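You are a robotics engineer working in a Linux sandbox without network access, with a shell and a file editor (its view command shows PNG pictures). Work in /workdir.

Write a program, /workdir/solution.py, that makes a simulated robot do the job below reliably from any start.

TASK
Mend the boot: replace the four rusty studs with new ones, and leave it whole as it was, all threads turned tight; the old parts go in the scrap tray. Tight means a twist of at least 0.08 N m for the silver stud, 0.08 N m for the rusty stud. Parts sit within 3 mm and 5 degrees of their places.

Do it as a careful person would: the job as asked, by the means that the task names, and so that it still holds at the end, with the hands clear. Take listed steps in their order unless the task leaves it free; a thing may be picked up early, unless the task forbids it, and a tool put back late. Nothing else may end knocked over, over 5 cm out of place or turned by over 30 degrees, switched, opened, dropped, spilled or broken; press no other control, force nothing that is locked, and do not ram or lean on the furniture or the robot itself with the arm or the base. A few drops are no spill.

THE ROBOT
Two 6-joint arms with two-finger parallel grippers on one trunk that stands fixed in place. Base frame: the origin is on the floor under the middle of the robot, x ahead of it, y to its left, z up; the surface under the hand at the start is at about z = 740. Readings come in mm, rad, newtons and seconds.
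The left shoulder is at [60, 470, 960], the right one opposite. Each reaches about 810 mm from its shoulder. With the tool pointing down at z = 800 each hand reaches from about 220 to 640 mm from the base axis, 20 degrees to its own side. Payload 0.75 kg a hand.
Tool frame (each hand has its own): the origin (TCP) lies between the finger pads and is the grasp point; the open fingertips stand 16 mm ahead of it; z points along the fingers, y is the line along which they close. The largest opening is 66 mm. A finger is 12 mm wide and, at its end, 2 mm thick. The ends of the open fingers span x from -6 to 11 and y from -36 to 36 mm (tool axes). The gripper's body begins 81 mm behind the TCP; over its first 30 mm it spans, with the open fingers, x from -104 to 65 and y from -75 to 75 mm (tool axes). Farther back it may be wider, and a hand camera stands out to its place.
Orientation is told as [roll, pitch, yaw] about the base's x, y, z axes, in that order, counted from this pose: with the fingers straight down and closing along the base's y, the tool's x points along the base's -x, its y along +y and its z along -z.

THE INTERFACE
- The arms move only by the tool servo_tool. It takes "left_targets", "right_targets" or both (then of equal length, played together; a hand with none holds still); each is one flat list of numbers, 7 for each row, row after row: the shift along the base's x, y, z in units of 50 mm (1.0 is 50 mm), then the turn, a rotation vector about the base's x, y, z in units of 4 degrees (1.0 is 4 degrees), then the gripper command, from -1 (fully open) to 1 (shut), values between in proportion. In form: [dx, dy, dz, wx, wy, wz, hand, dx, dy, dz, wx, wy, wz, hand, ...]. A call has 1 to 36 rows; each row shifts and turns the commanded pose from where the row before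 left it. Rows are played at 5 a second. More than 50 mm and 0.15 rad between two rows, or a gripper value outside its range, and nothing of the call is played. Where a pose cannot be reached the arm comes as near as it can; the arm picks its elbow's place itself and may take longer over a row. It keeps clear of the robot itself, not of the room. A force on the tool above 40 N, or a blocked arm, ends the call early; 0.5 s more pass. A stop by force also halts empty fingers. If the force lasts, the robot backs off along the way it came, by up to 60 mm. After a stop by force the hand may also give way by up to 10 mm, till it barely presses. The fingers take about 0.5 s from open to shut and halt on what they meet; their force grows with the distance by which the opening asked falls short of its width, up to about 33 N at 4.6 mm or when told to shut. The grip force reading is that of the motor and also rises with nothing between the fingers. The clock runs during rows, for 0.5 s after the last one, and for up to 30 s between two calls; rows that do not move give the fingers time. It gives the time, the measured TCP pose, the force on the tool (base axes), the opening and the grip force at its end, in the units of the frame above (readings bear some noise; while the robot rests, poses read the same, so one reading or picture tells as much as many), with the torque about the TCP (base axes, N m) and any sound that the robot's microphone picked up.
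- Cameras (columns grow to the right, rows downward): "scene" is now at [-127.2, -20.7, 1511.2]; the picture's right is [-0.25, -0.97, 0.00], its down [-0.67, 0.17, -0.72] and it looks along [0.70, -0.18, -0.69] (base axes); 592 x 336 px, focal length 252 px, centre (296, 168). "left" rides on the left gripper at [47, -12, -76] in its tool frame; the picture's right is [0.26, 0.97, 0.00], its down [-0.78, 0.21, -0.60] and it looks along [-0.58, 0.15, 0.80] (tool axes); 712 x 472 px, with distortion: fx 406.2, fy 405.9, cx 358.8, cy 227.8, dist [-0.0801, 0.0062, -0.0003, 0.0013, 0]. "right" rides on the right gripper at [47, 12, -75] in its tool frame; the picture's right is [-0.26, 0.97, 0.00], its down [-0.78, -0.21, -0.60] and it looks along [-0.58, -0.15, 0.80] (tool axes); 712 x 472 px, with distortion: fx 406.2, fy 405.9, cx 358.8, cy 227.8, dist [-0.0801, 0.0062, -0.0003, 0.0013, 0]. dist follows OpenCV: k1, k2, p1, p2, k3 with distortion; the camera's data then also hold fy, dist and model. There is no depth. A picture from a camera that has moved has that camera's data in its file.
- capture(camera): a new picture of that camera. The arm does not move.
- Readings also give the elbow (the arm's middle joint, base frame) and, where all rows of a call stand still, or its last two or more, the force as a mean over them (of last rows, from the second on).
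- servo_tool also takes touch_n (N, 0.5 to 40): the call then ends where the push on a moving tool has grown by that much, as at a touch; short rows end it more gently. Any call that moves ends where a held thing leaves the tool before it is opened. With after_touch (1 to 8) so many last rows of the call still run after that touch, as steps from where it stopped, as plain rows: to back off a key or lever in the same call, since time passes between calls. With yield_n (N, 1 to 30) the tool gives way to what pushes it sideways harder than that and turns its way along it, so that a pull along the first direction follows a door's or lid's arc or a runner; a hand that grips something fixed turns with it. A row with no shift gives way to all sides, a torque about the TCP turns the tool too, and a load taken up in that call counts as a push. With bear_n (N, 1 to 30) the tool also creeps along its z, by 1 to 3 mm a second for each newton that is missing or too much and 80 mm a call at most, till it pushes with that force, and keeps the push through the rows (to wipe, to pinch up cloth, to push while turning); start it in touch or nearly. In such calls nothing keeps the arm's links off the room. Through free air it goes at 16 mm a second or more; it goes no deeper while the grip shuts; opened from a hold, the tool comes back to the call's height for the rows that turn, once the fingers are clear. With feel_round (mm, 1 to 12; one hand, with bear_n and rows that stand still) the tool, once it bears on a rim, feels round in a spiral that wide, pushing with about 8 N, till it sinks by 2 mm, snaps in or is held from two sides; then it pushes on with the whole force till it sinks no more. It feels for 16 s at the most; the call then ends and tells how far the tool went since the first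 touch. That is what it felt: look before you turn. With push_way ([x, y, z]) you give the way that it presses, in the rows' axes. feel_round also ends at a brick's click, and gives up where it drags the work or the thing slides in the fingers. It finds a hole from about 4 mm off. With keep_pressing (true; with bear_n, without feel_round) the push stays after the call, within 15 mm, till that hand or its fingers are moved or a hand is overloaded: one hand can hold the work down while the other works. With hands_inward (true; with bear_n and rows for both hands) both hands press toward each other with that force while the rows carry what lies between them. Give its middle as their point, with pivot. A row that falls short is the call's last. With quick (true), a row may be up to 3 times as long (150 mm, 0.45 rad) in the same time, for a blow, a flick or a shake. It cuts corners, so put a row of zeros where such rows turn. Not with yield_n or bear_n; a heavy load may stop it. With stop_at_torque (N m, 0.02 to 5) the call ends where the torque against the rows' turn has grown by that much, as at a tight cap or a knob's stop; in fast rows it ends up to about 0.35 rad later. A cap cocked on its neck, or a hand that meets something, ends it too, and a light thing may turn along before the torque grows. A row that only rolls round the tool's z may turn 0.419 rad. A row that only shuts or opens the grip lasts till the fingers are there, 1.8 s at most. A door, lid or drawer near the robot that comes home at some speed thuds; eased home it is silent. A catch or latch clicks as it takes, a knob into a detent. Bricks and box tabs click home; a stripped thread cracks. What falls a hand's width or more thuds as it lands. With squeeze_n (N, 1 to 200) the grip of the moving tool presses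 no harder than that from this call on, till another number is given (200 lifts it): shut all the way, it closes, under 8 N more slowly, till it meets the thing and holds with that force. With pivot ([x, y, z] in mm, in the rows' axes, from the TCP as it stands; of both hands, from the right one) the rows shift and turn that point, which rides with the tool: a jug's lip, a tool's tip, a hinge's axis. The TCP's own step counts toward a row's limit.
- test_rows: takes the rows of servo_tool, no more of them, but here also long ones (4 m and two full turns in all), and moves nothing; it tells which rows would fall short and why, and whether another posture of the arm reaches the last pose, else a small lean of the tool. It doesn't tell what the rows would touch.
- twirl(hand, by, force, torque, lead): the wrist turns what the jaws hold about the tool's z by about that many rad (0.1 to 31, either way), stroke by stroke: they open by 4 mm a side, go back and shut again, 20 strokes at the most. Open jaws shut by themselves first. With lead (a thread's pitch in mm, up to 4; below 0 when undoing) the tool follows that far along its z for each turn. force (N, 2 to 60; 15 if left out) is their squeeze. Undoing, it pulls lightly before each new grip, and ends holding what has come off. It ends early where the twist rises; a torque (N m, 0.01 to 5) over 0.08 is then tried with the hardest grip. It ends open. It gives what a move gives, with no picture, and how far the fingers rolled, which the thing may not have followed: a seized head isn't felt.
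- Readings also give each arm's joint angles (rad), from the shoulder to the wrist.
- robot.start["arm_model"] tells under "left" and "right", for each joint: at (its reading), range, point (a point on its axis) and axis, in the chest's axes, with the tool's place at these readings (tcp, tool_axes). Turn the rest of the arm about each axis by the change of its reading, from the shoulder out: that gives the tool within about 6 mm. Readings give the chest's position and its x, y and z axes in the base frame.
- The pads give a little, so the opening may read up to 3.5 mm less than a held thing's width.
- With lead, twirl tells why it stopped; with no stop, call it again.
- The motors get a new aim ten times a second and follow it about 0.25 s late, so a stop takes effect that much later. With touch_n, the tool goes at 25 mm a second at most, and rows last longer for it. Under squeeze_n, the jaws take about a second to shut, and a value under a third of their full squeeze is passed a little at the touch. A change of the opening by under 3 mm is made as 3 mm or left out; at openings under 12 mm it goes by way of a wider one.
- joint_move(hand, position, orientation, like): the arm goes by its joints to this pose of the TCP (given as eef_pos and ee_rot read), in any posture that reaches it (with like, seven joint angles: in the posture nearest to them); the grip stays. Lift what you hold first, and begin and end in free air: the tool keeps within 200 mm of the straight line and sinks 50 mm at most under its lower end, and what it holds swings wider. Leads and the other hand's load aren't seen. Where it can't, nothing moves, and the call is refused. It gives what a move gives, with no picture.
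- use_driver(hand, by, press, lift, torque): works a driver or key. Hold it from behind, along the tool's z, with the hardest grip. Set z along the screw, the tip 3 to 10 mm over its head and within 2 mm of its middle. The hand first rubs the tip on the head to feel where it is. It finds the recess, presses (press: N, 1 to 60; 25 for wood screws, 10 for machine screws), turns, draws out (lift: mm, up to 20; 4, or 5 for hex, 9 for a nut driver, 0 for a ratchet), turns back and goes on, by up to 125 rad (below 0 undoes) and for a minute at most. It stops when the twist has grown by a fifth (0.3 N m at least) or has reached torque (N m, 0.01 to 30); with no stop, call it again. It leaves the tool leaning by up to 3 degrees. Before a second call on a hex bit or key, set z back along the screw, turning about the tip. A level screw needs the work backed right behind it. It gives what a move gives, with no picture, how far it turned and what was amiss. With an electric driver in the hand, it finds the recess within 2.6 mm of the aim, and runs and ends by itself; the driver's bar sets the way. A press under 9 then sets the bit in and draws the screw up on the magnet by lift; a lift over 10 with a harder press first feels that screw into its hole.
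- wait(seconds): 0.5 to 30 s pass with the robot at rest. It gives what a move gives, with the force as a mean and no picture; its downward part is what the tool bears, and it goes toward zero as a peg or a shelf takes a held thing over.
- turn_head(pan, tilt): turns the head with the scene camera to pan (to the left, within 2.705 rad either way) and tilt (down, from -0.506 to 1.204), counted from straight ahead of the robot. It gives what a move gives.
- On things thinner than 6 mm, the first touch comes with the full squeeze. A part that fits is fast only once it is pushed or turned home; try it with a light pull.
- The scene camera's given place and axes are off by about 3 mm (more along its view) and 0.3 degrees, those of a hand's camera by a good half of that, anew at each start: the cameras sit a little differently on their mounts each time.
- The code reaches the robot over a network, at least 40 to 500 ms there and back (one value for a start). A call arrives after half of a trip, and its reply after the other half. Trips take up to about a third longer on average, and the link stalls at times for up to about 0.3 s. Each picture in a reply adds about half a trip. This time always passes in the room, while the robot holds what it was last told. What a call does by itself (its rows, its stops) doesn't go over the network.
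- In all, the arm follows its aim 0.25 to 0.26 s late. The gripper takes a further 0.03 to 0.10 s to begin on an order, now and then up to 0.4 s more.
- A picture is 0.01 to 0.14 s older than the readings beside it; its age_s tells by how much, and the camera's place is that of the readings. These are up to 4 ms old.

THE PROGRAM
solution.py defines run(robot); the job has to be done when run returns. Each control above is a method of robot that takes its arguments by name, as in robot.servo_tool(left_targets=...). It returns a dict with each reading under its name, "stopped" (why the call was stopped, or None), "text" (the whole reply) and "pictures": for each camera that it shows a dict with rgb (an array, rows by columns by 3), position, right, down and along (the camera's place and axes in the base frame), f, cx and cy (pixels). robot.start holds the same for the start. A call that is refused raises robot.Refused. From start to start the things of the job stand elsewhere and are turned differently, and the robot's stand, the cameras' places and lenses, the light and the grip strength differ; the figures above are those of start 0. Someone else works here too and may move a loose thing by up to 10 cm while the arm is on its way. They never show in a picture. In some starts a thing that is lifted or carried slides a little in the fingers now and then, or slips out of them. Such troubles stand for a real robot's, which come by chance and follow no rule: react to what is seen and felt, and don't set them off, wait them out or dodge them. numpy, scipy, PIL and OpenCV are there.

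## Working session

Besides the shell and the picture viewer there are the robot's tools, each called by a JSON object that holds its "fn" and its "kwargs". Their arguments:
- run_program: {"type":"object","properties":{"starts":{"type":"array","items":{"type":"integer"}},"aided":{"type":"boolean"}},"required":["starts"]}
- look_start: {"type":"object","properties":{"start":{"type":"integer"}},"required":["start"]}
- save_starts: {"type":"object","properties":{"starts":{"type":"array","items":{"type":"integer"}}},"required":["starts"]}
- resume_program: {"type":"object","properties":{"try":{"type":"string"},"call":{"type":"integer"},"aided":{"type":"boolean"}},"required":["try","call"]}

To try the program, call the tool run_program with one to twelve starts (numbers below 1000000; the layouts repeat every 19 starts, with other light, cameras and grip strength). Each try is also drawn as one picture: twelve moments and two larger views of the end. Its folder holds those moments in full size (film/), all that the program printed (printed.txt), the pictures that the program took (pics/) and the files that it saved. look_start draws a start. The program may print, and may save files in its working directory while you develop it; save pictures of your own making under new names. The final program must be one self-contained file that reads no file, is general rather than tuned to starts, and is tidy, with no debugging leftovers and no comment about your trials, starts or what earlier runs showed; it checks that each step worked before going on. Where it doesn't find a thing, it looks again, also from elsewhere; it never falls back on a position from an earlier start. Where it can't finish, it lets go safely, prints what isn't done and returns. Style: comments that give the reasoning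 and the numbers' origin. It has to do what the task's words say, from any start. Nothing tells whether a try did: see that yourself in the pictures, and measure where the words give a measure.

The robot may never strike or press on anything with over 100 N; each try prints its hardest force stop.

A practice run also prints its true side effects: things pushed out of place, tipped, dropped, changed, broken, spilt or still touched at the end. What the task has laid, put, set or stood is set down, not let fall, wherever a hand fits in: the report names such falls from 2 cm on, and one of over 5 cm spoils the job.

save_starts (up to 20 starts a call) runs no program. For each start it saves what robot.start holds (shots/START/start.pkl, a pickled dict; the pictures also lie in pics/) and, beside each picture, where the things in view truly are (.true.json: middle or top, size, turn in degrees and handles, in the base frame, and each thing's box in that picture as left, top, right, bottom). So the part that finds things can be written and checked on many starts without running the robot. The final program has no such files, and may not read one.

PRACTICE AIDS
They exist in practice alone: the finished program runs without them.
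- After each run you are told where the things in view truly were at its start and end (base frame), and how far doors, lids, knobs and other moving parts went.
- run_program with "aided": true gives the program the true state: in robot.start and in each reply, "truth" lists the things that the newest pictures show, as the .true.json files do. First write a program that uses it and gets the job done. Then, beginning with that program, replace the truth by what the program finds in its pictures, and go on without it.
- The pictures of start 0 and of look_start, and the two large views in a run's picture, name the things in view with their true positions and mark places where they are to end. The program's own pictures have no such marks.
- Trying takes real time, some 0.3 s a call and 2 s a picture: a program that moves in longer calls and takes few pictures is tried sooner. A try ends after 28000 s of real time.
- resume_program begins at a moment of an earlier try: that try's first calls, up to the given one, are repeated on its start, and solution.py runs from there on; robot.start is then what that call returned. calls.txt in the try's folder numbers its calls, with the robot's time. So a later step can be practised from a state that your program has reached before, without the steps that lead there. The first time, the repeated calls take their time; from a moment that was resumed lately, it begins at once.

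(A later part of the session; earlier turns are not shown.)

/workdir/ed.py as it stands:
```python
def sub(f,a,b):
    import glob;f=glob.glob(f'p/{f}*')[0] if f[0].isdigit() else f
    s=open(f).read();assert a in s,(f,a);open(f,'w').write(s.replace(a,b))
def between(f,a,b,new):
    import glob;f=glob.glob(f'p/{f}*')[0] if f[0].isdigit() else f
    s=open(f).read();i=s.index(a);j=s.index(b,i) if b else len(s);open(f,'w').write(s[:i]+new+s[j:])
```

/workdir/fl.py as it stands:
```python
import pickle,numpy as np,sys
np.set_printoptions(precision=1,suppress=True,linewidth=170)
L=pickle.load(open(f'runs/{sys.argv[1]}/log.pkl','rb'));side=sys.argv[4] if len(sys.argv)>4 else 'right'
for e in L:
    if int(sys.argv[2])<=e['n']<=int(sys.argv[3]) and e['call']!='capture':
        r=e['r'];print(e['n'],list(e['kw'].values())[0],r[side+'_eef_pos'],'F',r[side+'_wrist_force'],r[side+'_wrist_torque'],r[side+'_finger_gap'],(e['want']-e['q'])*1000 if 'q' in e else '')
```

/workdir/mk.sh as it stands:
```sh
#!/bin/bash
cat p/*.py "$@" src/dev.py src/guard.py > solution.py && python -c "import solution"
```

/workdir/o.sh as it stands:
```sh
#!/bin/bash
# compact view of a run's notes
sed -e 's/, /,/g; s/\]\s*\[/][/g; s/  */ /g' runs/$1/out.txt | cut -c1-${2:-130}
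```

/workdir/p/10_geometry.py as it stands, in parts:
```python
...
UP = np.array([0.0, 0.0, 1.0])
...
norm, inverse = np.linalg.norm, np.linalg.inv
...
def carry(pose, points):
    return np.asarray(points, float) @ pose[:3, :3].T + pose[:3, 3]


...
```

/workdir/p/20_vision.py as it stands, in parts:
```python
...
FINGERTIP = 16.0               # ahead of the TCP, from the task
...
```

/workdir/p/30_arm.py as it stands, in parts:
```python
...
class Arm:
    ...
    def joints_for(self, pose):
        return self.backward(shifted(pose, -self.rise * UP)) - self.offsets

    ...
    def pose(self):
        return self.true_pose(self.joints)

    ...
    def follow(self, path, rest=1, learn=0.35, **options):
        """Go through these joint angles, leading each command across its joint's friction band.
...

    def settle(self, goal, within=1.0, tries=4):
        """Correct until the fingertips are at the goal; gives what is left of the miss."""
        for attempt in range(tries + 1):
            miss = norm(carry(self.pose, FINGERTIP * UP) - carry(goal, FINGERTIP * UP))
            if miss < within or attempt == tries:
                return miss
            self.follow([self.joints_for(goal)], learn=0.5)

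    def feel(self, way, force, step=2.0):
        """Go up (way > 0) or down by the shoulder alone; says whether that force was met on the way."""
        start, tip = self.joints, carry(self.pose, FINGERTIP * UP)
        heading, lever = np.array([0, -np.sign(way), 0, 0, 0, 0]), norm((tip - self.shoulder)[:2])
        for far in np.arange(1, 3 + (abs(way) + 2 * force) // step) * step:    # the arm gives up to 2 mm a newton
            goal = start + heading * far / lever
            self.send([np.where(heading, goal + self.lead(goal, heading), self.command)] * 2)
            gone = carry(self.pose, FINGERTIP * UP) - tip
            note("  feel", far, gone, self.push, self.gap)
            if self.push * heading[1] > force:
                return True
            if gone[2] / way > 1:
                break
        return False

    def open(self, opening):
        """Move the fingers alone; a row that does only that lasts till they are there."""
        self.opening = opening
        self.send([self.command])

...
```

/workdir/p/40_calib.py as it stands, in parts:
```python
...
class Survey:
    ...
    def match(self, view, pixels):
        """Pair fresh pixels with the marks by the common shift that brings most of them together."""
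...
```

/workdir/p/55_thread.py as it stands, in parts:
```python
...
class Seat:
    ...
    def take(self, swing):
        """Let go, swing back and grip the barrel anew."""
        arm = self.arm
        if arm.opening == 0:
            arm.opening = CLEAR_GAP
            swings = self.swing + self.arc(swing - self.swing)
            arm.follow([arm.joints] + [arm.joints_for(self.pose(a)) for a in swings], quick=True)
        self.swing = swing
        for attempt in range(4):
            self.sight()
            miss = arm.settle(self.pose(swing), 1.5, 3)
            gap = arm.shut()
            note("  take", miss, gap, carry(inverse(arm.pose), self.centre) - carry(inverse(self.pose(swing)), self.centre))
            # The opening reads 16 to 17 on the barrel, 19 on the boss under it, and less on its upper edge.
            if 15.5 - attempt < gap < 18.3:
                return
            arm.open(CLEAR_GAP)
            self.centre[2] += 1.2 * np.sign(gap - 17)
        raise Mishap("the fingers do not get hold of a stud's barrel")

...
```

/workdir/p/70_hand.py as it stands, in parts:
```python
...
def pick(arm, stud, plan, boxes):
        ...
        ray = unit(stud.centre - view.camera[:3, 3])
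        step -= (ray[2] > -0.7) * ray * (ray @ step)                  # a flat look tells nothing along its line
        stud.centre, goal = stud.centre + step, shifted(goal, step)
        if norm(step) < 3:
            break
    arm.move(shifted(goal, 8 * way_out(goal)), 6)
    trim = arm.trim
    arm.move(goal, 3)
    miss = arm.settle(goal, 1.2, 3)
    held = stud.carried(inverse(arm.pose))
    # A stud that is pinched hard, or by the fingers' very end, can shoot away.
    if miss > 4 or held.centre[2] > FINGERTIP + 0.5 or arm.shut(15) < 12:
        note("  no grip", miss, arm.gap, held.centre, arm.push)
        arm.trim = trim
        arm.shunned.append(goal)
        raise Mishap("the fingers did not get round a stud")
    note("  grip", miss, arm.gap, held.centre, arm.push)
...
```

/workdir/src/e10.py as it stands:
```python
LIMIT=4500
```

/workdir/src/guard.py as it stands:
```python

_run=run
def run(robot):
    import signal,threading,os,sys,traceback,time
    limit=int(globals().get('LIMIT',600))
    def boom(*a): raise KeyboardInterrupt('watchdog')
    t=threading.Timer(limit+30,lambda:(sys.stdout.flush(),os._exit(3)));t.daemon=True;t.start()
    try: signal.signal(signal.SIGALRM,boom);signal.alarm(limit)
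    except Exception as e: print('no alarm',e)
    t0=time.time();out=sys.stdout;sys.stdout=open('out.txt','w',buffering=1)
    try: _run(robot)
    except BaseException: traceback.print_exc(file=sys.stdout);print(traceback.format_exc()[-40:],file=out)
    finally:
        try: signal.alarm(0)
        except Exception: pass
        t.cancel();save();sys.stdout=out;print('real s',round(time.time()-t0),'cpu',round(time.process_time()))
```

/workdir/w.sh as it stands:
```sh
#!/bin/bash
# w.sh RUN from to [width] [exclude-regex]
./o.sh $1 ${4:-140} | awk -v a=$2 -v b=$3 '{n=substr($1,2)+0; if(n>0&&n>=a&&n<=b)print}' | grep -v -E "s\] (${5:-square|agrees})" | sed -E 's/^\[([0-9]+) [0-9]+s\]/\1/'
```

```bash
cd /workdir && python fl.py 023_start8 129 138 left; python fl.py 023_start8 145 154 left;  python fl.py 023_start8 216 252; ./w.sh 023_start8 216 252 150 "square|agrees|turn|take|feel"
```

```text
130 19 [652.7, 154.9, 804.6] F [-3.5, 2.8, 1.8] [0.04, 0.14, 0.11] 27.0 [-0.2 -1.6 -0.8  1.4 -1.9 -5.3]
131 7 [652.8, 154.0, 785.0] F [-6.2, 4.0, 2.9] [0.08, 0.12, 0.1] 27.0 [ 0.1 -2.2  1.8 -1.6 -1.3  0.9]
133 6 [652.9, 154.0, 771.8] F [-4.1, 2.6, 2.4] [0.07, 0.12, 0.07] 27.0 [-0.1 -0.5 -0.1  3.9 -0.5 -6.8]
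134 6 [652.4, 154.3, 762.3] F [-6.2, 4.0, 2.8] [0.04, 0.12, 0.11] 27.0 [-0.1 -2.4 -1.1  6.3 -0.4 -8.3]
135 2 [653.6, 152.2, 764.1] F [5.3, -4.1, -4.3] [0.08, 0.15, 0.09] 27.0 [ 0.1 -2.3  3.7  1.1  7.7  8.6]
136 2 [653.6, 152.1, 764.5] F [3.4, -2.2, -4.2] [-0.08, -0.11, -0.1] 27.0 [-0.1 -2.2  4.6 -3.6  4.4  2.3]
137 2 [653.8, 152.0, 767.6] F [9.2, -5.6, -4.1] [0.0, 0.08, 0.04] 27.0 [-0.2  4.8 -0.3  0.6  5.7 -1.6]
138 8 [655.6, 151.2, 804.2] F [5.0, -3.8, -3.9] [-0.12, -0.1, -0.1] 27.0 [-0.5 -3.2  9.9 -3.3 -2.   8.5]
146 7 [645.0, 63.0, 799.4] F [-7.3, 3.6, 1.8] [0.11, 0.11, -0.09] 31.2 [ -0.7  10.4 -28.9   4.8   9.4  -0.2]
147 7 [646.4, 61.1, 780.7] F [-8.0, 5.5, 2.7] [-0.07, -0.09, 0.03] 31.2 [ -0.8   1.4  -6.7  10.7  -1.6 -12.1]
149 6 [646.5, 59.0, 768.0] F [2.2, -1.4, 1.5] [0.11, 0.13, -0.06] 31.2 [  0.1  -0.2  -4.2 -15.4   2.9  20.9]
150 6 [645.7, 60.0, 758.3] F [-7.7, 4.4, 2.3] [0.04, 0.1, -0.01] 31.2 [-0.2  0.2 -8.4 -7.3  2.4  5.7]
151 2 [647.4, 59.5, 759.4] F [-3.1, 1.5, 3.0] [0.09, 0.19, -0.07] 31.2 [ -0.5  -3.6   0.6   3.    3.9 -10.1]
152 2 [648.4, 57.2, 765.0] F [1.5, -1.3, -3.9] [0.0, -0.17, 0.03] 31.2 [ -0.3   3.3  -1.4 -18.3  10.4  19.4]
153 2 [649.1, 59.8, 762.8] F [-3.5, 1.9, 2.4] [0.04, -0.09, 0.0] 31.2 [ 1.4  0.4  2.  -9.2  5.1  7.5]
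154 1 [648.3, 60.3, 760.4] F [-4.5, 3.0, 2.5] [-0.05, -0.14, 0.03] 20.5 
216 1 [329.6, 0.3, 794.0] F [1.8, 10.3, -4.4] [0.08, -0.06, 0.06] 16.7 
217 15 [568.4, -245.2, 922.4] F [-3.1, -2.1, -2.8] [0.0, -0.17, -0.01] 16.7 [ -0.1  -9.4  35.8   0.8 -25.2  -5.3]
219 6 [565.7, -254.2, 908.2] F [11.2, 5.1, 0.8] [0.01, 0.15, 0.0] 16.7 [ 0.6  1.9  9.2  1.7 -4.8  0.6]
220 5 [563.5, -255.2, 895.1] F [3.9, 1.5, 2.8] [-0.14, 0.08, 0.0] 16.7 [  0.5   9.2 -16.4   0.5   9.7  -1. ]
221 5 [563.1, -255.2, 889.8] F [-9.4, -5.2, -0.8] [0.03, -0.14, -0.03] 16.7 [-0.1 -1.6 -6.1 -0.5 -0.6  0.4]
222 2 [564.0, -255.5, 892.8] F [5.0, 2.9, -1.6] [-0.05, 0.11, -0.01] 16.7 [ 1.3  3.3 -4.8 -0.2  0.4  1.7]
223 2 [564.7, -255.2, 893.9] F [-5.9, -3.4, 0.3] [-0.01, 0.03, -0.05] 16.7 [ 2.2  0.2  4.6  0.  -6.2  2.5]
224 2 [564.9, -255.2, 892.3] F [3.1, 0.8, 1.4] [-0.05, 0.13, 0.02] 16.7 [ 2.5  0.9 -2.4 -0.4  2.4  2.8]
225 2 [564.5, -254.1, 892.4] F [-2.0, -1.3, 0.9] [0.01, -0.01, 0.03] 16.7 [ 0.4 -0.4 -1.2 -0.1  1.6  0.7]
226 2 [564.7, -252.8, 892.4] F [0.5, -0.5, 1.8] [-0.07, 0.13, -0.01] 16.7 
227 2 [563.7, -251.9, 889.2] F [-4.1, -2.4, 0.2] [0.11, -0.11, -0.01] 16.7 
228 2 [563.7, -251.6, 888.3] F [1.0, 0.6, 2.6] [-0.1, 0.12, -0.01] 16.7 
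229 2 [563.8, -251.6, 888.3] F [-6.4, -3.2, 3.8] [0.12, -0.15, 0.03] 16.7 
230 2 [563.8, -251.7, 888.2] F [-5.4, -2.9, 4.3] [0.07, -0.06, 0.04] 16.7 
231 2 [563.8, -251.7, 888.2] F [2.5, 0.5, 8.6] [-0.02, 0.19, 0.0] 16.7 
233 5 [565.6, -252.0, 888.5] F [1.2, 0.3, 12.1] [0.01, 0.19, 0.0] 16.7 [ 0.2 -0.8  2.3 -2.7 -0.6  5.2]
234 2 [565.8, -252.2, 891.8] F [12.0, 4.9, 0.2] [-0.04, 0.09, -0.01] 16.7 
235 2 [565.8, -252.2, 891.8] F [8.5, 3.5, -2.7] [0.09, -0.05, 0.02] 16.7 
236 2 [566.2, -252.5, 895.0] F [9.0, 4.1, -1.7] [0.07, 0.03, 0.04] 16.7 
237 12 [564.6, -254.6, 894.2] F [4.4, 1.9, 2.0] [-0.1, 0.13, 0.0] 16.7 [ 2.3  2.6 -6.6 -3.2  6.6 -1. ]
238 5 [562.3, -252.9, 892.9] F [-6.6, -3.3, -0.4] [0.1, -0.12, -0.02] 16.7 [-2.8  0.7  1.6 -1.8 -8.1 -0.2]
239 2 [564.6, -252.2, 891.8] F [1.2, 0.7, 0.3] [0.04, 0.11, 0.0] 16.7 [-2.3 -0.3 -2.8 -1.3  6.8  0.1]
240 2 [563.3, -253.1, 890.8] F [-5.9, -2.4, -0.4] [0.14, -0.11, 0.01] 16.7 [-2.7  2.  -9.4  2.3  6.8  1.1]
241 2 [563.3, -254.8, 890.5] F [-8.7, -3.4, -1.5] [0.13, -0.14, -0.03] 16.7 [ 0.3 -0.1 -5.9 -0.5  0.2  3.1]
242 2 [563.2, -255.2, 890.7] F [-7.8, -3.2, -1.0] [0.06, 0.05, -0.01] 16.7 [ 0.1 -0.3 -4.8  1.3 -2.6 -3.8]
243 2 [563.8, -254.9, 890.7] F [-5.3, -1.8, 1.3] [-0.05, 0.15, -0.01] 16.7 
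244 2 [564.5, -254.9, 888.5] F [-9.7, -5.5, -1.5] [0.06, -0.1, 0.01] 16.7 
245 2 [564.2, -254.9, 886.9] F [-10.2, -4.6, 0.1] [0.11, -0.08, 0.03] 16.7 
246 2 [564.2, -254.9, 886.9] F [-4.9, -1.3, 0.6] [-0.05, 0.09, -0.03] 16.7 
247 2 [564.2, -255.0, 886.9] F [-8.5, -2.9, 1.6] [-0.02, -0.13, 0.04] 16.7 
248 2 [564.2, -255.0, 886.9] F [-4.9, -2.6, 4.2] [-0.09, 0.04, 0.03] 16.7 
249 2 [564.4, -255.0, 886.8] F [-10.9, -4.0, 3.9] [0.17, -0.25, 0.03] 16.7 
250 2 [564.4, -254.9, 886.8] F [-10.5, -5.1, 8.5] [0.07, -0.06, -0.02] 16.7 
252 5 [565.6, -256.1, 886.5] F [7.5, 4.0, -2.6] [-0.07, -0.03, 0.01] 16.7 [-0.6 -3.9  7.8  1.  -8.7  2. ]
218 sight [-0.3,-1.11,4.24] 0.91 h 0.0 n 6.24 ('s',[567,-249,911],89,1)
218 in hand [2.43,-0.0,12.41][-0.01,0.0,-1.0] -> [2.43,-0.35,12.35][0.0,0.02,-1.0] 1.0 16.7 tilt 0.71 ('s',[567,-249,911],89,1)
232 peck 0 0.12 [-0.74,2.27,9.26] 5.26 ('s',[562,-255,877],90,1)
251 peck 1 2.47 [-0.22,-1.0,7.95] 3.81 ('s',[563,-258,876],90,0)
```

```bash
cd /workdir && python - <<'E'
from ed import *
between('30','    def settle','    def feel','''    def settle(self, goal, within, tries=6):
        """Correct until the fingertips are at the goal; gives what is left of the miss.

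        A correction scatters too and may spoil a fair result, so more is allowed with each."""
        for attempt in range(tries + 1):
            miss = norm(carry(self.pose, FINGERTIP * UP) - carry(goal, FINGERTIP * UP))
            if miss < within * (1 + 0.2 * attempt) or attempt == tries or self.push > 10:
                return miss
            self.follow([self.joints_for(goal)], learn=0.5)

''')
sub('55','arm.settle(self.pose(swing), 1.5, 3)','arm.settle(self.pose(swing), 1.5, 4)')
sub('70','arm.settle(goal, 1.2, 3)','arm.settle(goal, 1.3)')
E
./mk.sh src/e10.py
```

```text
(no output)
```

{"fn": "run_program", "kwargs": {"starts": [1,2,3,5,6,9,11,13,14,15,16,18], "aided": true}}

```text
start 1: the program ran to its end; ended at 3475 s after 2298 calls; force stops 0; side effects: none; picture: runs/024_start1/film.png
truly, at the start (base frame, mm): football boot middle [505.0, -266.0, 803.0], turned -174.0 degrees; silver stud middle [502.0, 97.0, 758.0], turned -85.0 degrees; silver stud middle [651.0, 152.0, 749.0], turned -73.0 degrees; silver stud middle [484.0, -240.0, 871.0], turned -174.0 degrees; silver stud middle [443.0, -302.0, 871.0], turned -174.0 degrees; rusty stud middle [591.0, -233.0, 871.0], turned -174.0 degrees; rusty stud middle [597.0, -279.0, 871.0], turned -174.0 degrees; rusty stud middle [491.0, -296.0, 871.0], turned -174.0 degrees; rusty stud middle [436.0, -245.0, 871.0], turned -174.0 degrees; scrap top [527.0, -72.0, 744.0], turned 17.0 degrees; scrap tray middle [527.0, -72.0, 755.0], turned 17.0 degrees; green stud block middle [535.0, 160.0, 749.0], turned -90.0 degrees
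truly, at the end (base frame, mm): football boot middle [506.0, -267.0, 803.0], turned -173.0 degrees; silver stud middle [327.0, -2.0, 749.0], turned 163.0 degrees; silver stud middle [443.0, -303.0, 871.0], turned -173.0 degrees; rusty stud middle [437.0, -245.0, 871.0], turned -173.0 degrees; scrap top [530.0, -69.0, 744.0], turned 17.0 degrees; green stud block middle [535.0, 160.0, 749.0], turned -90.0 degrees
real s 2632 cpu 222

start 2: the program ran to its end; ended at 3858 s after 2357 calls; force stops 1, the hardest at 40 N; side effects: none; picture: runs/024_start2/film.png
truly, at the start (base frame, mm): football boot middle [493.0, -245.0, 803.0], turned -151.0 degrees; silver stud middle [469.0, 101.0, 758.0], turned -170.0 degrees; silver stud middle [456.0, 149.0, 751.0], turned 76.0 degrees; silver stud middle [463.0, -230.0, 871.0], turned -151.0 degrees; silver stud middle [647.0, 200.0, 750.0], turned 123.0 degrees; silver stud middle [523.0, 66.0, 750.0], turned -95.0 degrees; silver stud middle [448.0, -303.0, 871.0], turned -151.0 degrees; rusty stud middle [560.0, -182.0, 871.0], turned -151.0 degrees; rusty stud middle [582.0, -223.0, 871.0], turned -151.0 degrees; rusty stud middle [490.0, -279.0, 871.0], turned -151.0 degrees; rusty stud middle [420.0, -252.0, 871.0], turned -151.0 degrees; scrap top [532.0, -24.0, 744.0], turned -81.0 degrees; scrap tray middle [532.0, -24.0, 755.0], turned -81.0 degrees; green stud block middle [535.0, 160.0, 749.0], turned -90.0 degrees
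truly, at the end (base frame, mm): football boot middle [483.0, -249.0, 803.0], turned -149.0 degrees; silver stud middle [571.0, -222.0, 871.0], turned 2.0 degrees; silver stud middle [453.0, -234.0, 871.0], turned -149.0 degrees; silver stud middle [411.0, -258.0, 871.0], turned -110.0 degrees; rusty stud middle [514.0, -4.0, 753.0], turned -151.0 degrees; rusty stud middle [532.0, -28.0, 753.0], turned 20.0 degrees; rusty stud middle [555.0, -11.0, 753.0], turned 134.0 degrees; rusty stud middle [501.0, -46.0, 753.0], turned 110.0 degrees; scrap top [534.0, -20.0, 744.0], turned -80.0 degrees
real s 3399 cpu 240

start 3: the program ran to its end; ended at 3792 s after 2494 calls; force stops 0; side effects: none; picture: runs/024_start3/film.png
truly, at the start (base frame, mm): football boot middle [484.0, -104.0, 803.0], turned -146.0 degrees; silver stud middle [601.0, 198.0, 749.0], turned -169.0 degrees; silver stud middle [454.0, -91.0, 871.0], turned -146.0 degrees; silver stud middle [509.0, 220.0, 749.0], turned 125.0 degrees; silver stud middle [445.0, -165.0, 871.0], turned -146.0 degrees; rusty stud middle [546.0, -36.0, 871.0], turned -146.0 degrees; rusty stud middle [571.0, -74.0, 871.0], turned -146.0 degrees; rusty stud middle [485.0, -138.0, 871.0], turned -146.0 degrees; rusty stud middle [413.0, -117.0, 871.0], turned -146.0 degrees; scrap top [605.0, 117.0, 744.0], turned -97.0 degrees; scrap tray middle [605.0, 117.0, 755.0], turned -97.0 degrees; green stud block middle [616.0, 315.0, 749.0], turned -83.0 degrees
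truly, at the end (base frame, mm): football boot middle [486.0, -115.0, 803.0], turned -155.0 degrees; silver stud middle [322.0, -4.0, 749.0], turned -92.0 degrees; scrap top [606.0, 116.0, 744.0], turned -97.0 degrees; green stud block middle [616.0, 315.0, 749.0], turned -83.0 degrees
real s 3501 cpu 278

start 5: the program ran to its end; ended at 1571 s after 900 calls; force stops 0; side effects: none; picture: runs/024_start5/film.png
truly, at the start (base frame, mm): football boot middle [466.0, -225.0, 803.0], turned -133.0 degrees; silver stud middle [488.0, 160.0, 749.0], turned 108.0 degrees; silver stud middle [621.0, 268.0, 757.0], turned 77.0 degrees; silver stud middle [433.0, -219.0, 871.0], turned -133.0 degrees; silver stud middle [567.0, 136.0, 749.0], turned 175.0 degrees; silver stud middle [664.0, 160.0, 749.0], turned -41.0 degrees; silver stud middle [441.0, -294.0, 871.0], turned -133.0 degrees; rusty stud middle [474.0, -258.0, 871.0], turned -133.0 degrees; rusty stud middle [399.0, -254.0, 871.0], turned -133.0 degrees; scrap top [538.0, 40.0, 744.0], turned -174.0 degrees; scrap tray middle [538.0, 40.0, 755.0], turned -174.0 degrees
truly, at the end (base frame, mm): football boot middle [449.0, -223.0, 803.0], turned -129.0 degrees; silver stud middle [385.0, -255.0, 871.0], turned -112.0 degrees; silver stud middle [429.0, -292.0, 871.0], turned -129.0 degrees; rusty stud middle [512.0, 59.0, 753.0], turned -53.0 degrees; rusty stud middle [535.0, 30.0, 753.0], turned -97.0 degrees; rusty stud middle [490.0, 15.0, 753.0], turned -54.0 degrees; rusty stud middle [552.0, 40.0, 753.0], turned -31.0 degrees; scrap top [533.0, 42.0, 744.0], turned -176.0 degrees; green stud block middle [585.0, 210.0, 749.0], turned -90.0 degrees
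real s 1727 cpu 88

start 6: the program ran to its end; ended at 3808 s after 2382 calls; force stops 0; side effects: none; picture: runs/024_start6/film.png
truly, at the start (base frame, mm): football boot middle [494.0, -272.0, 803.0], turned -143.0 degrees; silver stud middle [521.0, 72.0, 749.0], turned -3.0 degrees; silver stud middle [413.0, 175.0, 749.0], turned -119.0 degrees; silver stud middle [463.0, -260.0, 871.0], turned -143.0 degrees; silver stud middle [558.0, 127.0, 762.0], turned -95.0 degrees; silver stud middle [458.0, -335.0, 871.0], turned -143.0 degrees; rusty stud middle [552.0, -201.0, 871.0], turned -143.0 degrees; rusty stud middle [579.0, -237.0, 871.0], turned -143.0 degrees; rusty stud middle [496.0, -305.0, 871.0], turned -143.0 degrees; rusty stud middle [423.0, -289.0, 871.0], turned -143.0 degrees; scrap top [517.0, -6.0, 744.0], turned -90.0 degrees; scrap tray middle [517.0, -6.0, 755.0], turned -90.0 degrees; green stud block middle [528.0, 157.0, 749.0], turned -95.0 degrees
truly, at the end (base frame, mm): football boot middle [484.0, -270.0, 803.0], turned -141.0 degrees; silver stud middle [414.0, -290.0, 871.0], turned 3.0 degrees; silver stud middle [452.0, -260.0, 871.0], turned -141.0 degrees; silver stud middle [567.0, -232.0, 871.0], turned -57.0 degrees; rusty stud middle [542.0, -30.0, 753.0], turned -77.0 degrees; rusty stud middle [508.0, -11.0, 753.0], turned 27.0 degrees; rusty stud middle [542.0, 15.0, 753.0], turned -51.0 degrees; rusty stud middle [500.0, 17.0, 753.0], turned 8.0 degrees; scrap top [519.0, -3.0, 744.0], turned -90.0 degrees
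real s 3472 cpu 227

start 9: the program ran to its end; ended at 1706 s after 903 calls; force stops 0; side effects: none; picture: runs/024_start9/film.png
truly, at the start (base frame, mm): football boot middle [560.0, -325.0, 803.0], turned -109.0 degrees; silver stud middle [530.0, 220.0, 757.0], turned 84.0 degrees; silver stud middle [528.0, -332.0, 871.0], turned -109.0 degrees; silver stud middle [647.0, 208.0, 750.0], turned -64.0 degrees; silver stud middle [480.0, 135.0, 758.0], turned -148.0 degrees; silver stud middle [565.0, -397.0, 871.0], turned -109.0 degrees; rusty stud middle [568.0, -233.0, 871.0], turned -109.0 degrees; rusty stud middle [612.0, -248.0, 871.0], turned -109.0 degrees; rusty stud middle [581.0, -351.0, 871.0], turned -109.0 degrees; rusty stud middle [511.0, -378.0, 871.0], turned -109.0 degrees; scrap top [543.0, -59.0, 744.0], turned 149.0 degrees; scrap tray middle [543.0, -59.0, 755.0], turned 149.0 degrees; green stud block middle [535.0, 160.0, 749.0], turned -90.0 degrees
truly, at the end (base frame, mm): football boot middle [540.0, -312.0, 803.0], turned -99.0 degrees; silver stud middle [501.0, -373.0, 871.0], turned 138.0 degrees; silver stud middle [565.0, -334.0, 871.0], turned -99.0 degrees; silver stud middle [577.0, -227.0, 871.0], turned 122.0 degrees; silver stud middle [558.0, -382.0, 871.0], turned -99.0 degrees; rusty stud middle [538.0, -21.0, 753.0], turned 43.0 degrees; scrap top [543.0, -50.0, 744.0], turned 149.0 degrees
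real s 1883 cpu 81

start 11: the program ran to its end; ended at 4356 s after 2601 calls; force stops 0; side effects: none; picture: runs/024_start11/film.png
truly, at the start (base frame, mm): football boot middle [533.0, -334.0, 803.0], turned -170.0 degrees; silver stud middle [511.0, -11.0, 749.0], turned -129.0 degrees; silver stud middle [511.0, -310.0, 871.0], turned -170.0 degrees; silver stud middle [569.0, 48.0, 758.0], turned -177.0 degrees; silver stud middle [636.0, 167.0, 750.0], turned 106.0 degrees; silver stud middle [473.0, -374.0, 871.0], turned -170.0 degrees; rusty stud middle [617.0, -297.0, 871.0], turned -170.0 degrees; rusty stud middle [625.0, -342.0, 871.0], turned -170.0 degrees; rusty stud middle [520.0, -365.0, 871.0], turned -170.0 degrees; rusty stud middle [463.0, -317.0, 871.0], turned -170.0 degrees; scrap top [564.0, -134.0, 744.0], turned -60.0 degrees; green stud block middle [535.0, 110.0, 749.0], turned -90.0 degrees; scrap tray middle [564.0, -134.0, 755.0], turned -60.0 degrees
truly, at the end (base frame, mm): football boot middle [535.0, -343.0, 803.0], turned -174.0 degrees; silver stud middle [520.0, -373.0, 871.0], turned -72.0 degrees; rusty stud middle [562.0, -139.0, 753.0], turned -18.0 degrees; rusty stud middle [537.0, -120.0, 753.0], turned -114.0 degrees; rusty stud middle [580.0, -98.0, 753.0], turned -127.0 degrees; scrap top [567.0, -124.0, 744.0], turned -61.0 degrees
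real s 3835 cpu 234

start 13: the program ran to its end; ended at 3619 s after 2410 calls; force stops 0; side effects: none; picture: runs/024_start13/film.png
truly, at the start (base frame, mm): football boot middle [454.0, -190.0, 803.0], turned -164.0 degrees; silver stud middle [465.0, 233.0, 758.0], turned 7.0 degrees; silver stud middle [429.0, -168.0, 871.0], turned -164.0 degrees; silver stud middle [648.0, 249.0, 749.0], turned -84.0 degrees; silver stud middle [566.0, 193.0, 762.0], turned -85.0 degrees; silver stud middle [398.0, -236.0, 871.0], turned -164.0 degrees; rusty stud middle [533.0, -143.0, 871.0], turned -164.0 degrees; rusty stud middle [546.0, -187.0, 871.0], turned -164.0 degrees; rusty stud middle [444.0, -222.0, 871.0], turned -164.0 degrees; rusty stud middle [382.0, -181.0, 871.0], turned -164.0 degrees; scrap top [603.0, 36.0, 744.0], turned -109.0 degrees; green stud block middle [532.0, 217.0, 749.0], turned -85.0 degrees
truly, at the end (base frame, mm): football boot middle [460.0, -189.0, 803.0], turned -165.0 degrees; silver stud middle [327.0, -16.0, 749.0], turned 126.0 degrees; rusty stud middle [583.0, 23.0, 753.0], turned -180.0 degrees; scrap top [603.0, 35.0, 744.0], turned -109.0 degrees; green stud block middle [530.0, 217.0, 749.0], turned -85.0 degrees
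real s 3206 cpu 293

start 14: the program ran to its end; ended at 3982 s after 2156 calls; force stops 0; side effects: none; picture: runs/024_start14/film.png
truly, at the start (base frame, mm): football boot middle [562.0, -241.0, 803.0], turned 123.0 degrees; silver stud middle [658.0, 231.0, 750.0], turned -99.0 degrees; silver stud middle [496.0, 100.0, 749.0], turned 174.0 degrees; silver stud middle [575.0, -211.0, 871.0], turned 123.0 degrees; silver stud middle [479.0, 255.0, 758.0], turned 86.0 degrees; silver stud middle [624.0, 200.0, 750.0], turned -51.0 degrees; silver stud middle [501.0, -202.0, 871.0], turned 123.0 degrees; rusty stud middle [630.0, -303.0, 871.0], turned 123.0 degrees; rusty stud middle [592.0, -328.0, 871.0], turned 123.0 degrees; rusty stud middle [528.0, -242.0, 871.0], turned 123.0 degrees; rusty stud middle [549.0, -170.0, 871.0], turned 123.0 degrees; scrap top [518.0, -6.0, 744.0], turned -89.0 degrees; scrap tray middle [518.0, -6.0, 755.0], turned -89.0 degrees; green stud block middle [537.0, 209.0, 749.0], turned -96.0 degrees
truly, at the end (base frame, mm): football boot middle [546.0, -255.0, 803.0], turned 114.0 degrees; silver stud middle [565.0, -228.0, 871.0], turned 114.0 degrees; rusty stud middle [560.0, 11.0, 754.0], turned -56.0 degrees; rusty stud middle [498.0, -29.0, 753.0], turned -175.0 degrees; rusty stud middle [498.0, 16.0, 753.0], turned -165.0 degrees; rusty stud middle [529.0, -10.0, 753.0], turned -88.0 degrees; scrap top [519.0, -6.0, 744.0], turned -88.0 degrees; green stud block middle [537.0, 209.0, 749.0], turned -96.0 degrees
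real s 3706 cpu 203

start 15: the program ran to its end; ended at 4896 s after 2654 calls; force stops 0; side effects: wj stud3 is still touched; picture: runs/024_start15/film.png
truly, at the start (base frame, mm): football boot middle [588.0, -245.0, 803.0], turned 168.0 degrees; silver stud middle [442.0, 226.0, 749.0], turned -79.0 degrees; silver stud middle [632.0, 264.0, 750.0], turned -98.0 degrees; silver stud middle [507.0, 103.0, 750.0], turned 106.0 degrees; silver stud middle [544.0, 275.0, 758.0], turned 91.0 degrees; scrap top [470.0, 15.0, 744.0], turned -62.0 degrees; scrap tray middle [470.0, 15.0, 755.0], turned -62.0 degrees; green stud block middle [539.0, 211.0, 749.0], turned -81.0 degrees
truly, at the end (base frame, mm): football boot middle [578.0, -275.0, 803.0], turned 157.0 degrees; silver stud middle [298.0, -7.0, 773.0], turned -49.0 degrees; rusty stud middle [467.0, 3.0, 753.0], turned 157.0 degrees; rusty stud middle [432.0, 24.0, 753.0], turned -102.0 degrees; rusty stud middle [495.0, 3.0, 753.0], turned 74.0 degrees; rusty stud middle [470.0, 33.0, 753.0], turned -141.0 degrees; scrap top [471.0, 17.0, 744.0], turned -65.0 degrees; scrap tray middle [471.0, 17.0, 755.0], turned -65.0 degrees; green stud block middle [539.0, 211.0, 749.0], turned -81.0 degrees
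^^^^^^^^^^^
KeyboardInterrupt: watchdog

real s 4500 cpu 236

start 16: the program ran to its end; ended at 2381 s after 1256 calls; force stops 0; side effects: none; picture: runs/024_start16/film.png
truly, at the start (base frame, mm): football boot middle [600.0, -252.0, 803.0], turned -152.0 degrees; silver stud middle [455.0, 105.0, 750.0], turned 120.0 degrees; silver stud middle [571.0, -235.0, 871.0], turned -152.0 degrees; silver stud middle [515.0, 103.0, 750.0], turned -112.0 degrees; scrap top [571.0, 16.0, 744.0], turned -94.0 degrees; scrap tray middle [571.0, 16.0, 755.0], turned -94.0 degrees; green stud block middle [527.0, 212.0, 749.0], turned -91.0 degrees
truly, at the end (base frame, mm): football boot middle [599.0, -263.0, 803.0], turned -161.0 degrees; silver stud middle [676.0, -213.0, 871.0], turned -111.0 degrees; silver stud middle [573.0, -243.0, 871.0], turned -161.0 degrees; rusty stud middle [540.0, -9.0, 753.0], turned -180.0 degrees; rusty stud middle [551.0, 20.0, 754.0], turned -105.0 degrees; rusty stud middle [594.0, -5.0, 753.0], turned -19.0 degrees; rusty stud middle [567.0, -8.0, 753.0], turned 117.0 degrees; scrap top [576.0, 10.0, 744.0], turned -92.0 degrees; green stud block middle [527.0, 212.0, 749.0], turned -91.0 degrees
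real s 2939 cpu 92

start 18: the program ran to its end; ended at 2304 s after 1105 calls; force stops 0; side effects: none; picture: runs/024_start18/film.png
truly, at the start (base frame, mm): football boot middle [593.0, -303.0, 803.0], turned 136.0 degrees; silver stud middle [615.0, 142.0, 749.0], turned 62.0 degrees; silver stud middle [413.0, 198.0, 749.0], turned 55.0 degrees; silver stud middle [600.0, -271.0, 871.0], turned 136.0 degrees; silver stud middle [510.0, 271.0, 750.0], turned 178.0 degrees; silver stud middle [642.0, 246.0, 750.0], turned -2.0 degrees; silver stud middle [525.0, -278.0, 871.0], turned 136.0 degrees; rusty stud middle [673.0, -349.0, 871.0], turned 136.0 degrees; rusty stud middle [642.0, -382.0, 871.0], turned 136.0 degrees; rusty stud middle [561.0, -311.0, 871.0], turned 136.0 degrees; rusty stud middle [565.0, -236.0, 871.0], turned 136.0 degrees; scrap top [512.0, -52.0, 744.0], turned -58.0 degrees; scrap tray middle [512.0, -52.0, 755.0], turned -58.0 degrees; green stud block middle [535.0, 160.0, 749.0], turned -90.0 degrees
truly, at the end (base frame, mm): football boot middle [580.0, -325.0, 803.0], turned 128.0 degrees; silver stud middle [562.0, -255.0, 871.0], turned -65.0 degrees; silver stud middle [547.0, -328.0, 871.0], turned -10.0 degrees; silver stud middle [616.0, -410.0, 871.0], turned -18.0 degrees; silver stud middle [652.0, -382.0, 871.0], turned 72.0 degrees; scrap top [515.0, -49.0, 744.0], turned -58.0 degrees
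real s 2472 cpu 94
```

```bash
cd /workdir; cat > sm.sh <<'E'
#!/bin/bash
# summary of a batch
for d in runs/$1_*; do echo "== ${d#runs/} picks $(grep -c '] pick' $d/out.txt) pecks $(grep -c '] peck' $d/out.txt) | $(tail -1 $d/out.txt | tr -dc '0-9,;')"; grep MISHAP $d/out.txt | cut -d' ' -f4- | cut -c1-70 | sort | uniq -c | tr -s ' '; done
E
chmod +x sm.sh; ./sm.sh 024
```

```text
== 024_start1 picks 74 pecks 0 | 0,0;1;1,3,0
== 024_start11 picks 71 pecks 3 | 3,0;1;4,0,0
 1 the fingers did not get round a stud
 1 the tray has been moved
== 024_start13 picks 72 pecks 1 | 1,0;1;2,2,0
 1 stopped in row 32 (right hand): the held thing left the tool; the comm
== 024_start14 picks 51 pecks 4 | 4,0;0;4,0,0
 1 the fingers did not get round a stud
 1 the new stud has shifted in the fingers
 1 the tray has been moved
== 024_start15 picks 64 pecks 3 | 
 1 a stud lies where the fingers cannot get at it
== 024_start16 picks 10 pecks 4 | 4,0;0;4,0,0
== 024_start18 picks 10 pecks 4 | 4,0;0;4,0,0
== 024_start2 picks 62 pecks 4 | 4,0;0;4,0,0
 1 stopped in row 5 (right hand): the force on the tool passed its limit 
 1 the fingers did not get round a stud
 1 the tray has been moved
== 024_start3 picks 73 pecks 1 | 1,0;1;2,2,0
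== 024_start5 picks 8 pecks 4 | 4,0;0;4,0,0
== 024_start6 picks 58 pecks 5 | 4,0;0;4,0,0
 1 the fingers did not get round a stud
 1 the tray has been moved
== 024_start9 picks 9 pecks 4 | 4,0;0;4,0,0
```

```bash
cd /workdir && ./w.sh 024_start1 110 330 170 "square|agrees|turn|take|sight|aim|survey" | head -50
```

```text
110 feel 2.0 [1.01,-0.04,5.54] -2.22 16.5
115 feel 2.0 [-0.21,-0.23,-1.08] 0.8 16.5
116 feel 4.0 [0.37,0.11,-2.3] 1.43 16.5
117 feel 6.0 [-0.27,-0.67,-5.23] 1.71 16.5
118 feel 8.0 [-0.66,-0.99,-7.32] 2.01 16.5
119 feel 10.0 [-0.95,-1.38,-7.82] 1.84 16.5
120 feel 12.0 [-1.52,-1.81,-8.29] 2.73 16.5
121 feel 14.0 [-1.21,-1.84,-8.39] 4.48 16.5
121 put right cost 0.25 [513.14,-88.3,752.6] 31.64 [-2.14,-2.29,-0.67] up [0.3,0.0,-0.96]
146 pick left new [514.84,113.27,759.77] 1.03 1.05 cost 1.03 axis [0.02,0.01,-1.0] up [0.0,0.0,-1.0] ('s',[502,97,758],-85,0)
155 grip 1.23 16.9 [4.11,0.34,13.56] 2.97
157 in hand [4.11,0.0,13.56][0.02,0.0,-1.0] -> [3.91,0.22,13.25][-0.01,0.01,-1.0] 0.88 16.9 tilt 0.91 ('s',[501,97,781],-85,0)
161 feel 2.0 [-0.08,-0.72,-1.31] 2.51 17.1
162 feel 4.0 [-0.2,0.07,-4.16] 1.98 17.1
163 feel 6.0 [-0.1,0.0,-4.2] 3.1 17.1
164 feel 8.0 [-0.08,0.03,-4.2] 4.6 17.1
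164 put left cost 0.31 [319.45,-1.1,751.67] 35.48 [-0.58,-1.11,2.57] up [-0.59,0.0,-0.81]
176 pick right new [297.15,-14.63,746.91] 37.87 0.94 cost 1.22 axis [0.61,0.0,-0.79] up [0.0,0.0,-1.0] ('s',[304,-11,749],-166,39)
185 grip 1.49 16.9 [2.83,-0.02,14.04] 0.44
187 in hand [2.83,-0.0,14.04][0.62,0.0,-0.79] -> [3.06,-0.06,14.96][0.63,0.02,-0.78] 1.19 16.9 tilt 38.78 ('s',[303,-8,775],-164,38)
191 feel 2.0 [0.02,-1.49,-2.2] 2.24 16.9
192 feel 4.0 [-1.07,-3.49,-6.42] -0.01 16.9
193 feel 6.0 [-1.22,-3.91,-7.41] 1.58 16.9
194 feel 8.0 [-1.22,-4.0,-7.41] 3.13 16.9
195 feel 10.0 [-1.11,-3.98,-7.46] 3.2 16.9
196 feel 12.0 [-0.82,-3.98,-7.76] 7.42 16.9
196 put right cost 0.01 [318.97,-4.92,747.22] 40.1 [-0.9,-4.7,-1.79] up [-0.03,0.0,-1.0]
207 pick right new [318.64,-6.09,747.12] 38.92 1.02 cost 1.2 axis [-0.63,-0.0,-0.78] up [0.0,0.0,-1.0] ('s',[325,-2,749],-161,39)
213 grip 1.09 16.9 [3.13,0.36,13.59] -0.76
215 in hand [3.13,0.0,13.59][-0.63,-0.0,-0.78] -> [2.27,-0.36,12.33][-0.62,0.01,-0.79] 0.93 16.9 tilt 38.12 ('s',[325,-4,773],-162,38)
219 feel 2.0 [-0.2,-0.2,-0.9] 1.56 16.9
220 feel 4.0 [-0.02,-0.19,-3.5] 1.92 16.9
221 feel 6.0 [0.17,-3.0,-7.57] 0.23 16.9
222 feel 8.0 [-0.17,-3.31,-8.85] 0.92 16.9
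223 feel 10.0 [-0.49,-3.88,-10.6] 0.77 16.9
224 feel 12.0 [-0.49,-4.09,-11.59] 1.28 16.9
225 feel 14.0 [-0.5,-4.07,-11.6] 4.62 16.9
225 put right cost 0.04 [319.67,-4.03,745.13] 37.74 [-0.28,-3.85,-3.8] up [-0.0,0.0,-1.0]
236 pick right new [320.93,-4.39,746.93] 38.94 0.98 cost 1.21 axis [-0.63,0.0,-0.78] up [0.0,0.0,-1.0] ('s',[327,-1,749],-161,39)
242 grip 0.62 16.9 [3.05,0.47,12.66] 9.05
244 in hand [3.05,0.0,12.66][-0.63,-0.0,-0.78] -> [2.46,-0.25,11.92][-0.62,0.0,-0.79] 0.9 16.9 tilt 38.3 ('s',[327,-1,774],-161,38)
248 feel 2.0 [-0.27,0.65,-1.84] 1.46 16.9
249 feel 4.0 [-1.49,-0.21,-4.59] 1.94 16.9
250 feel 6.0 [-2.11,-0.88,-6.74] 0.94 16.9
251 feel 8.0 [-2.11,-0.88,-6.74] 2.72 16.9
252 feel 10.0 [-2.03,-0.84,-6.76] 5.28 16.9
252 put right cost 0.06 [317.16,-2.68,745.79] 37.86 [-2.77,-2.57,-3.12] up [-0.0,0.0,-1.0]
263 pick right new [318.22,-3.0,746.78] 39.03 0.99 cost 1.21 axis [-0.63,0.0,-0.78] up [0.0,0.0,-1.0] ('s',[324,1,749],-160,39)
270 grip 1.08 16.9 [2.55,0.5,12.23] 1.88
272 in hand [2.55,0.0,12.23][-0.63,-0.0,-0.78] -> [2.02,-0.17,12.11][-0.62,-0.01,-0.79] 0.88 16.9 tilt 38.38 ('s',[322,2,774],-160,38)
```

```bash
cd /workdir && cat > pk.py <<'E'
import sys,glob,re,itertools
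for d in sorted(glob.glob(f'runs/{sys.argv[1]}_*')):
    out=[]
    for l in open(d+'/out.txt'):
        m=re.match(r'\[(\d+) \d+s\] pick (\w)\w+ (\w)\w+ \[(.*?)\] (\S+) (\S+) cost (\S+)',l)
        if m: p=eval(m[4]);out.append((f"{m[2].upper()}{'r' if m[3]=='r' else ''}{round(float(m[5])/10)*10}:{float(m[7]):.0f}",p[2]))
        elif '] peck' in l: out.append(('*',0))
        elif 'MISHAP' in l: out.append(('!'+l[1:].split()[0],0))
    s=''
    for k,g in itertools.groupby(out,key=lambda o:o[0]):
        g=list(g);s+=' '+k+(f'x{len(g)}(z{sum(o[1] for o in g)/len(g)-749:.1f})' if len(g)>2 else f'x2' if len(g)>1 else '')
    print(d[9:],s[:int(sys.argv[2]) if len(sys.argv)>2 else 330])
E
python pk.py 024
```

```text
start1  L0:1 R40:1x73(z-2.0)
start11  L0:2 R40:-1 * L180:3 R120:2 R90:2 R40:1x15(z3.0) R120:2 R90:2 R40:1x41(z3.0) R120:2 !2032 L40:1 R40:-1 * L120:2 !2358 R90:1 R40:-1 * R120:2 R90:1
start13  L0:2 R40:-1 * !281 Lr40:0 L90:2 R40:1x68(z0.3)
start14  L120:2 R90:1 R40:1x34(z-0.3) !1145 L0:1 R0:-1 * L90:2 R40:1 R120:2 R90:1 R40:-1 * L180:3 !1724 R120:2 R90:1 R40:-1 !1815 R40:1 R40:-1 * R40:1 R40:-1 *
start15  L0:1 R40:-1 * L120:2 R90:2 R40:-1 * L90:2 R40:1 * !1004 L180:3 R120:2 R90:2x2 R40:1x53(z-1.9)
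start16  L40:1 R40:-1 * L40:1 R40:-1 * L120:2 R90:2 R40:1 * L120:2 R90:2 R40:0 *
start18  L120:2 R90:2 R40:-1 * L120:2 R90:2 R40:-0 * L40:3 R40:0 * L90:2 R40:0 *
start2  L0:1 R40:1x47(z2.7) !1413 L120:4 R120:3 R40:1 !1498 R40:-1 * L120:2 R90:1 R40:-1 * L170:3 !1994 R120:2 R90:1 R40:-1 * R90:2x2 R40:-1 *
start3  Lr40:0 L40:1 R40:-1 * Lr40:0 L120:2 R90:2x14(z0.8) R120:3 R90:2x53(z0.7)
start5  L40:2 R40:0 * L90:2 R40:-1 * L40:2 R40:-1 * L40:4 R40:-1 *
start6  L0:3 R40:1x42(z-1.6) !1405 L90:2 R40:1 R40:-1 *x2 R90:2x3(z-1.7) R40:1 * L180:3 R120:2 !1990 R90:2 R40:1 R40:0 * L90:2 R90:2 R40:0 *
start9  L0:1 R40:-1 * L40:2 R40:-1 * L120:2 R90:1 R40:-0 * L90:2 R40:-1 *
```

```bash
cd /workdir && X="square|agrees|turn|take|sight|aim|survey|feel|grip"; ./w.sh 024_start13 1000 1060 170 $X; echo; ./w.sh 024_start11 1400 1460 170 $X; echo; ./w.sh 024_start3 1400 1460 170 $X; echo; ./w.sh 024_start14 800 860 170 $X; echo; ./w.sh 024_start2 800 860 170 $X
```

```text
1005 put right cost 0.03 [321.06,3.38,748.63] 38.17 [1.04,3.36,-0.32] up [-0.0,0.0,-1.0]
1016 pick right new [322.6,-0.28,749.47] 38.45 0.98 cost 1.1 axis [-0.62,0.0,-0.78] up [0.0,0.0,-1.0] ('s',[330,-13,749],-139,39)
1025 in hand [3.23,0.0,11.25][-0.62,-0.0,-0.78] -> [3.59,-0.19,11.28][-0.61,0.01,-0.79] 0.79 17.1 tilt 38.43 ('s',[330,-13,774],-139,39)
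1035 put right cost 0.09 [319.96,-2.94,749.9] 37.91 [-0.06,-2.83,0.94] up [-0.0,0.0,-1.0]
1046 pick right new [319.47,-5.63,749.47] 38.4 0.95 cost 1.08 axis [-0.62,0.0,-0.78] up [0.0,0.0,-1.0] ('s',[327,-18,749],-162,39)
1056 in hand [4.47,0.0,12.88][-0.62,0.0,-0.78] -> [3.58,-0.19,12.56][-0.62,0.0,-0.79] 0.85 17.1 tilt 38.26 ('s',[327,-18,774],-163,39)

1404 pick right new [319.08,-0.6,752.03] 38.22 0.85 cost 1.06 axis [0.24,0.0,-0.97] up [-0.41,0.0,-0.91] ('s',[313,4,749],103,39)
1412 in hand [3.0,-0.0,12.2][0.24,0.0,-0.97] -> [2.79,-0.35,12.06][0.26,-0.01,-0.97] 0.93 17.1 tilt 39.73 ('s',[315,1,774],102,39)
1419 put right cost 0.16 [319.95,-2.41,751.47] 37.32 [-0.04,-2.37,2.49] up [-0.38,0.0,-0.92]
1430 pick right new [319.01,-2.07,752.0] 38.32 0.8 cost 1.06 axis [0.25,-0.0,-0.97] up [-0.41,0.0,-0.91] ('s',[313,2,749],102,39)
1439 in hand [4.05,-0.0,13.84][0.24,0.0,-0.97] -> [4.15,-0.27,14.01][0.23,-0.01,-0.97] 0.99 17.1 tilt 38.29 ('s',[314,2,773],101,39)
1445 put right cost 0.06 [320.04,0.45,751.61] 37.61 [0.04,0.47,2.65] up [-0.41,0.0,-0.91]
1456 pick right new [319.66,0.62,752.08] 37.64 0.82 cost 1.06 axis [0.23,0.0,-0.97] up [-0.41,0.0,-0.91] ('s',[314,5,749],102,39)

1403 pick right new [298.3,7.72,749.62] 89.92 1.0 cost 2.08 axis [-1.0,-0.0,-0.0] up [0.0,0.0,-1.0] ('s',[323,-4,749],-92,90)
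1411 in hand [3.72,0.0,13.45][-1.0,-0.0,-0.0] -> [2.63,-0.35,12.94][-1.0,-0.01,-0.01] 1.25 17.0 tilt 89.5 ('s',[323,-2,774],-92,90)
1418 put right cost 1.0 [300.29,9.49,749.84] 89.46 [0.3,-0.48,0.66] up [-0.0,0.0,-1.0]
1429 pick right new [300.9,8.18,749.68] 88.99 0.96 cost 2.07 axis [1.0,-0.0,-0.08] up [-0.06,0.0,-1.0] ('s',[325,-4,749],-92,90)
1437 in hand [3.82,0.0,12.37][1.0,-0.0,-0.08] -> [2.91,-0.36,12.05][0.99,0.0,-0.1] 0.96 17.0 tilt 87.8 ('s',[326,-5,773],-92,90)
1446 put right cost 1.02 [299.18,7.29,749.47] 83.89 [-0.74,-2.64,-0.06] up [-0.0,0.0,-1.0]
1457 pick right new [298.2,7.06,749.58] 88.58 0.94 cost 2.08 axis [-1.0,0.0,-0.02] up [0.0,0.0,-1.0] ('s',[322,-5,749],-92,90)

806 pick right new [319.75,-3.9,748.79] 38.55 0.98 cost 1.11 axis [-0.62,-0.0,-0.78] up [0.0,0.0,-1.0] ('s',[317,-5,749],-129,39)
814 in hand [3.39,-0.0,12.34][-0.62,0.0,-0.78] -> [2.62,-0.29,11.6][-0.62,-0.0,-0.78] 0.87 17.0 tilt 38.94 ('s',[318,-4,775],-129,39)
821 put right cost 0.08 [318.22,-3.4,748.4] 38.23 [-1.69,-3.28,-0.48] up [-0.0,0.0,-1.0]
832 pick right new [319.01,-3.55,748.74] 38.63 0.95 cost 1.12 axis [-0.62,-0.0,-0.78] up [0.0,0.0,-1.0] ('s',[316,-4,749],-129,39)
842 in hand [2.59,0.0,13.12][-0.62,-0.0,-0.78] -> [3.1,-0.42,12.6][-0.63,-0.0,-0.78] 0.88 17.0 tilt 38.91 ('s',[317,-3,775],-129,39)
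849 put right cost 0.03 [317.86,-3.49,747.58] 38.35 [-2.02,-3.35,-1.27] up [-0.0,0.0,-1.0]
860 pick right new [319.28,-3.74,748.84] 38.66 0.92 cost 1.11 axis [-0.62,-0.0,-0.78] up [0.0,0.0,-1.0] ('s',[316,-5,749],-128,39)

805 put right cost 0.13 [320.85,-1.37,751.69] 37.19 [0.86,-1.36,2.69] up [-0.41,0.0,-0.91]
816 pick right new [320.5,-1.38,751.76] 38.37 0.82 cost 1.06 axis [0.25,-0.0,-0.97] up [-0.41,0.0,-0.91] ('s',[305,5,749],162,39)
825 in hand [3.23,0.0,12.17][0.25,-0.0,-0.97] -> [3.22,-0.22,12.54][0.23,-0.01,-0.97] 0.92 17.1 tilt 37.58 ('s',[305,3,774],163,39)
831 put right cost 0.14 [319.2,-0.44,751.52] 37.19 [-0.78,-0.41,2.53] up [-0.41,0.0,-0.91]
842 pick right new [319.2,-0.49,751.67] 37.65 0.85 cost 1.06 axis [0.23,-0.0,-0.97] up [-0.41,0.0,-0.91] ('s',[303,6,749],162,39)
852 in hand [4.21,0.0,12.84][0.23,0.0,-0.97] -> [3.43,-0.28,12.75][0.25,-0.0,-0.97] 0.92 17.1 tilt 38.2 ('s',[303,5,774],164,39)
858 put right cost 0.13 [319.09,-0.82,751.73] 38.12 [-0.86,-0.88,2.81] up [-0.41,0.0,-0.91]
```

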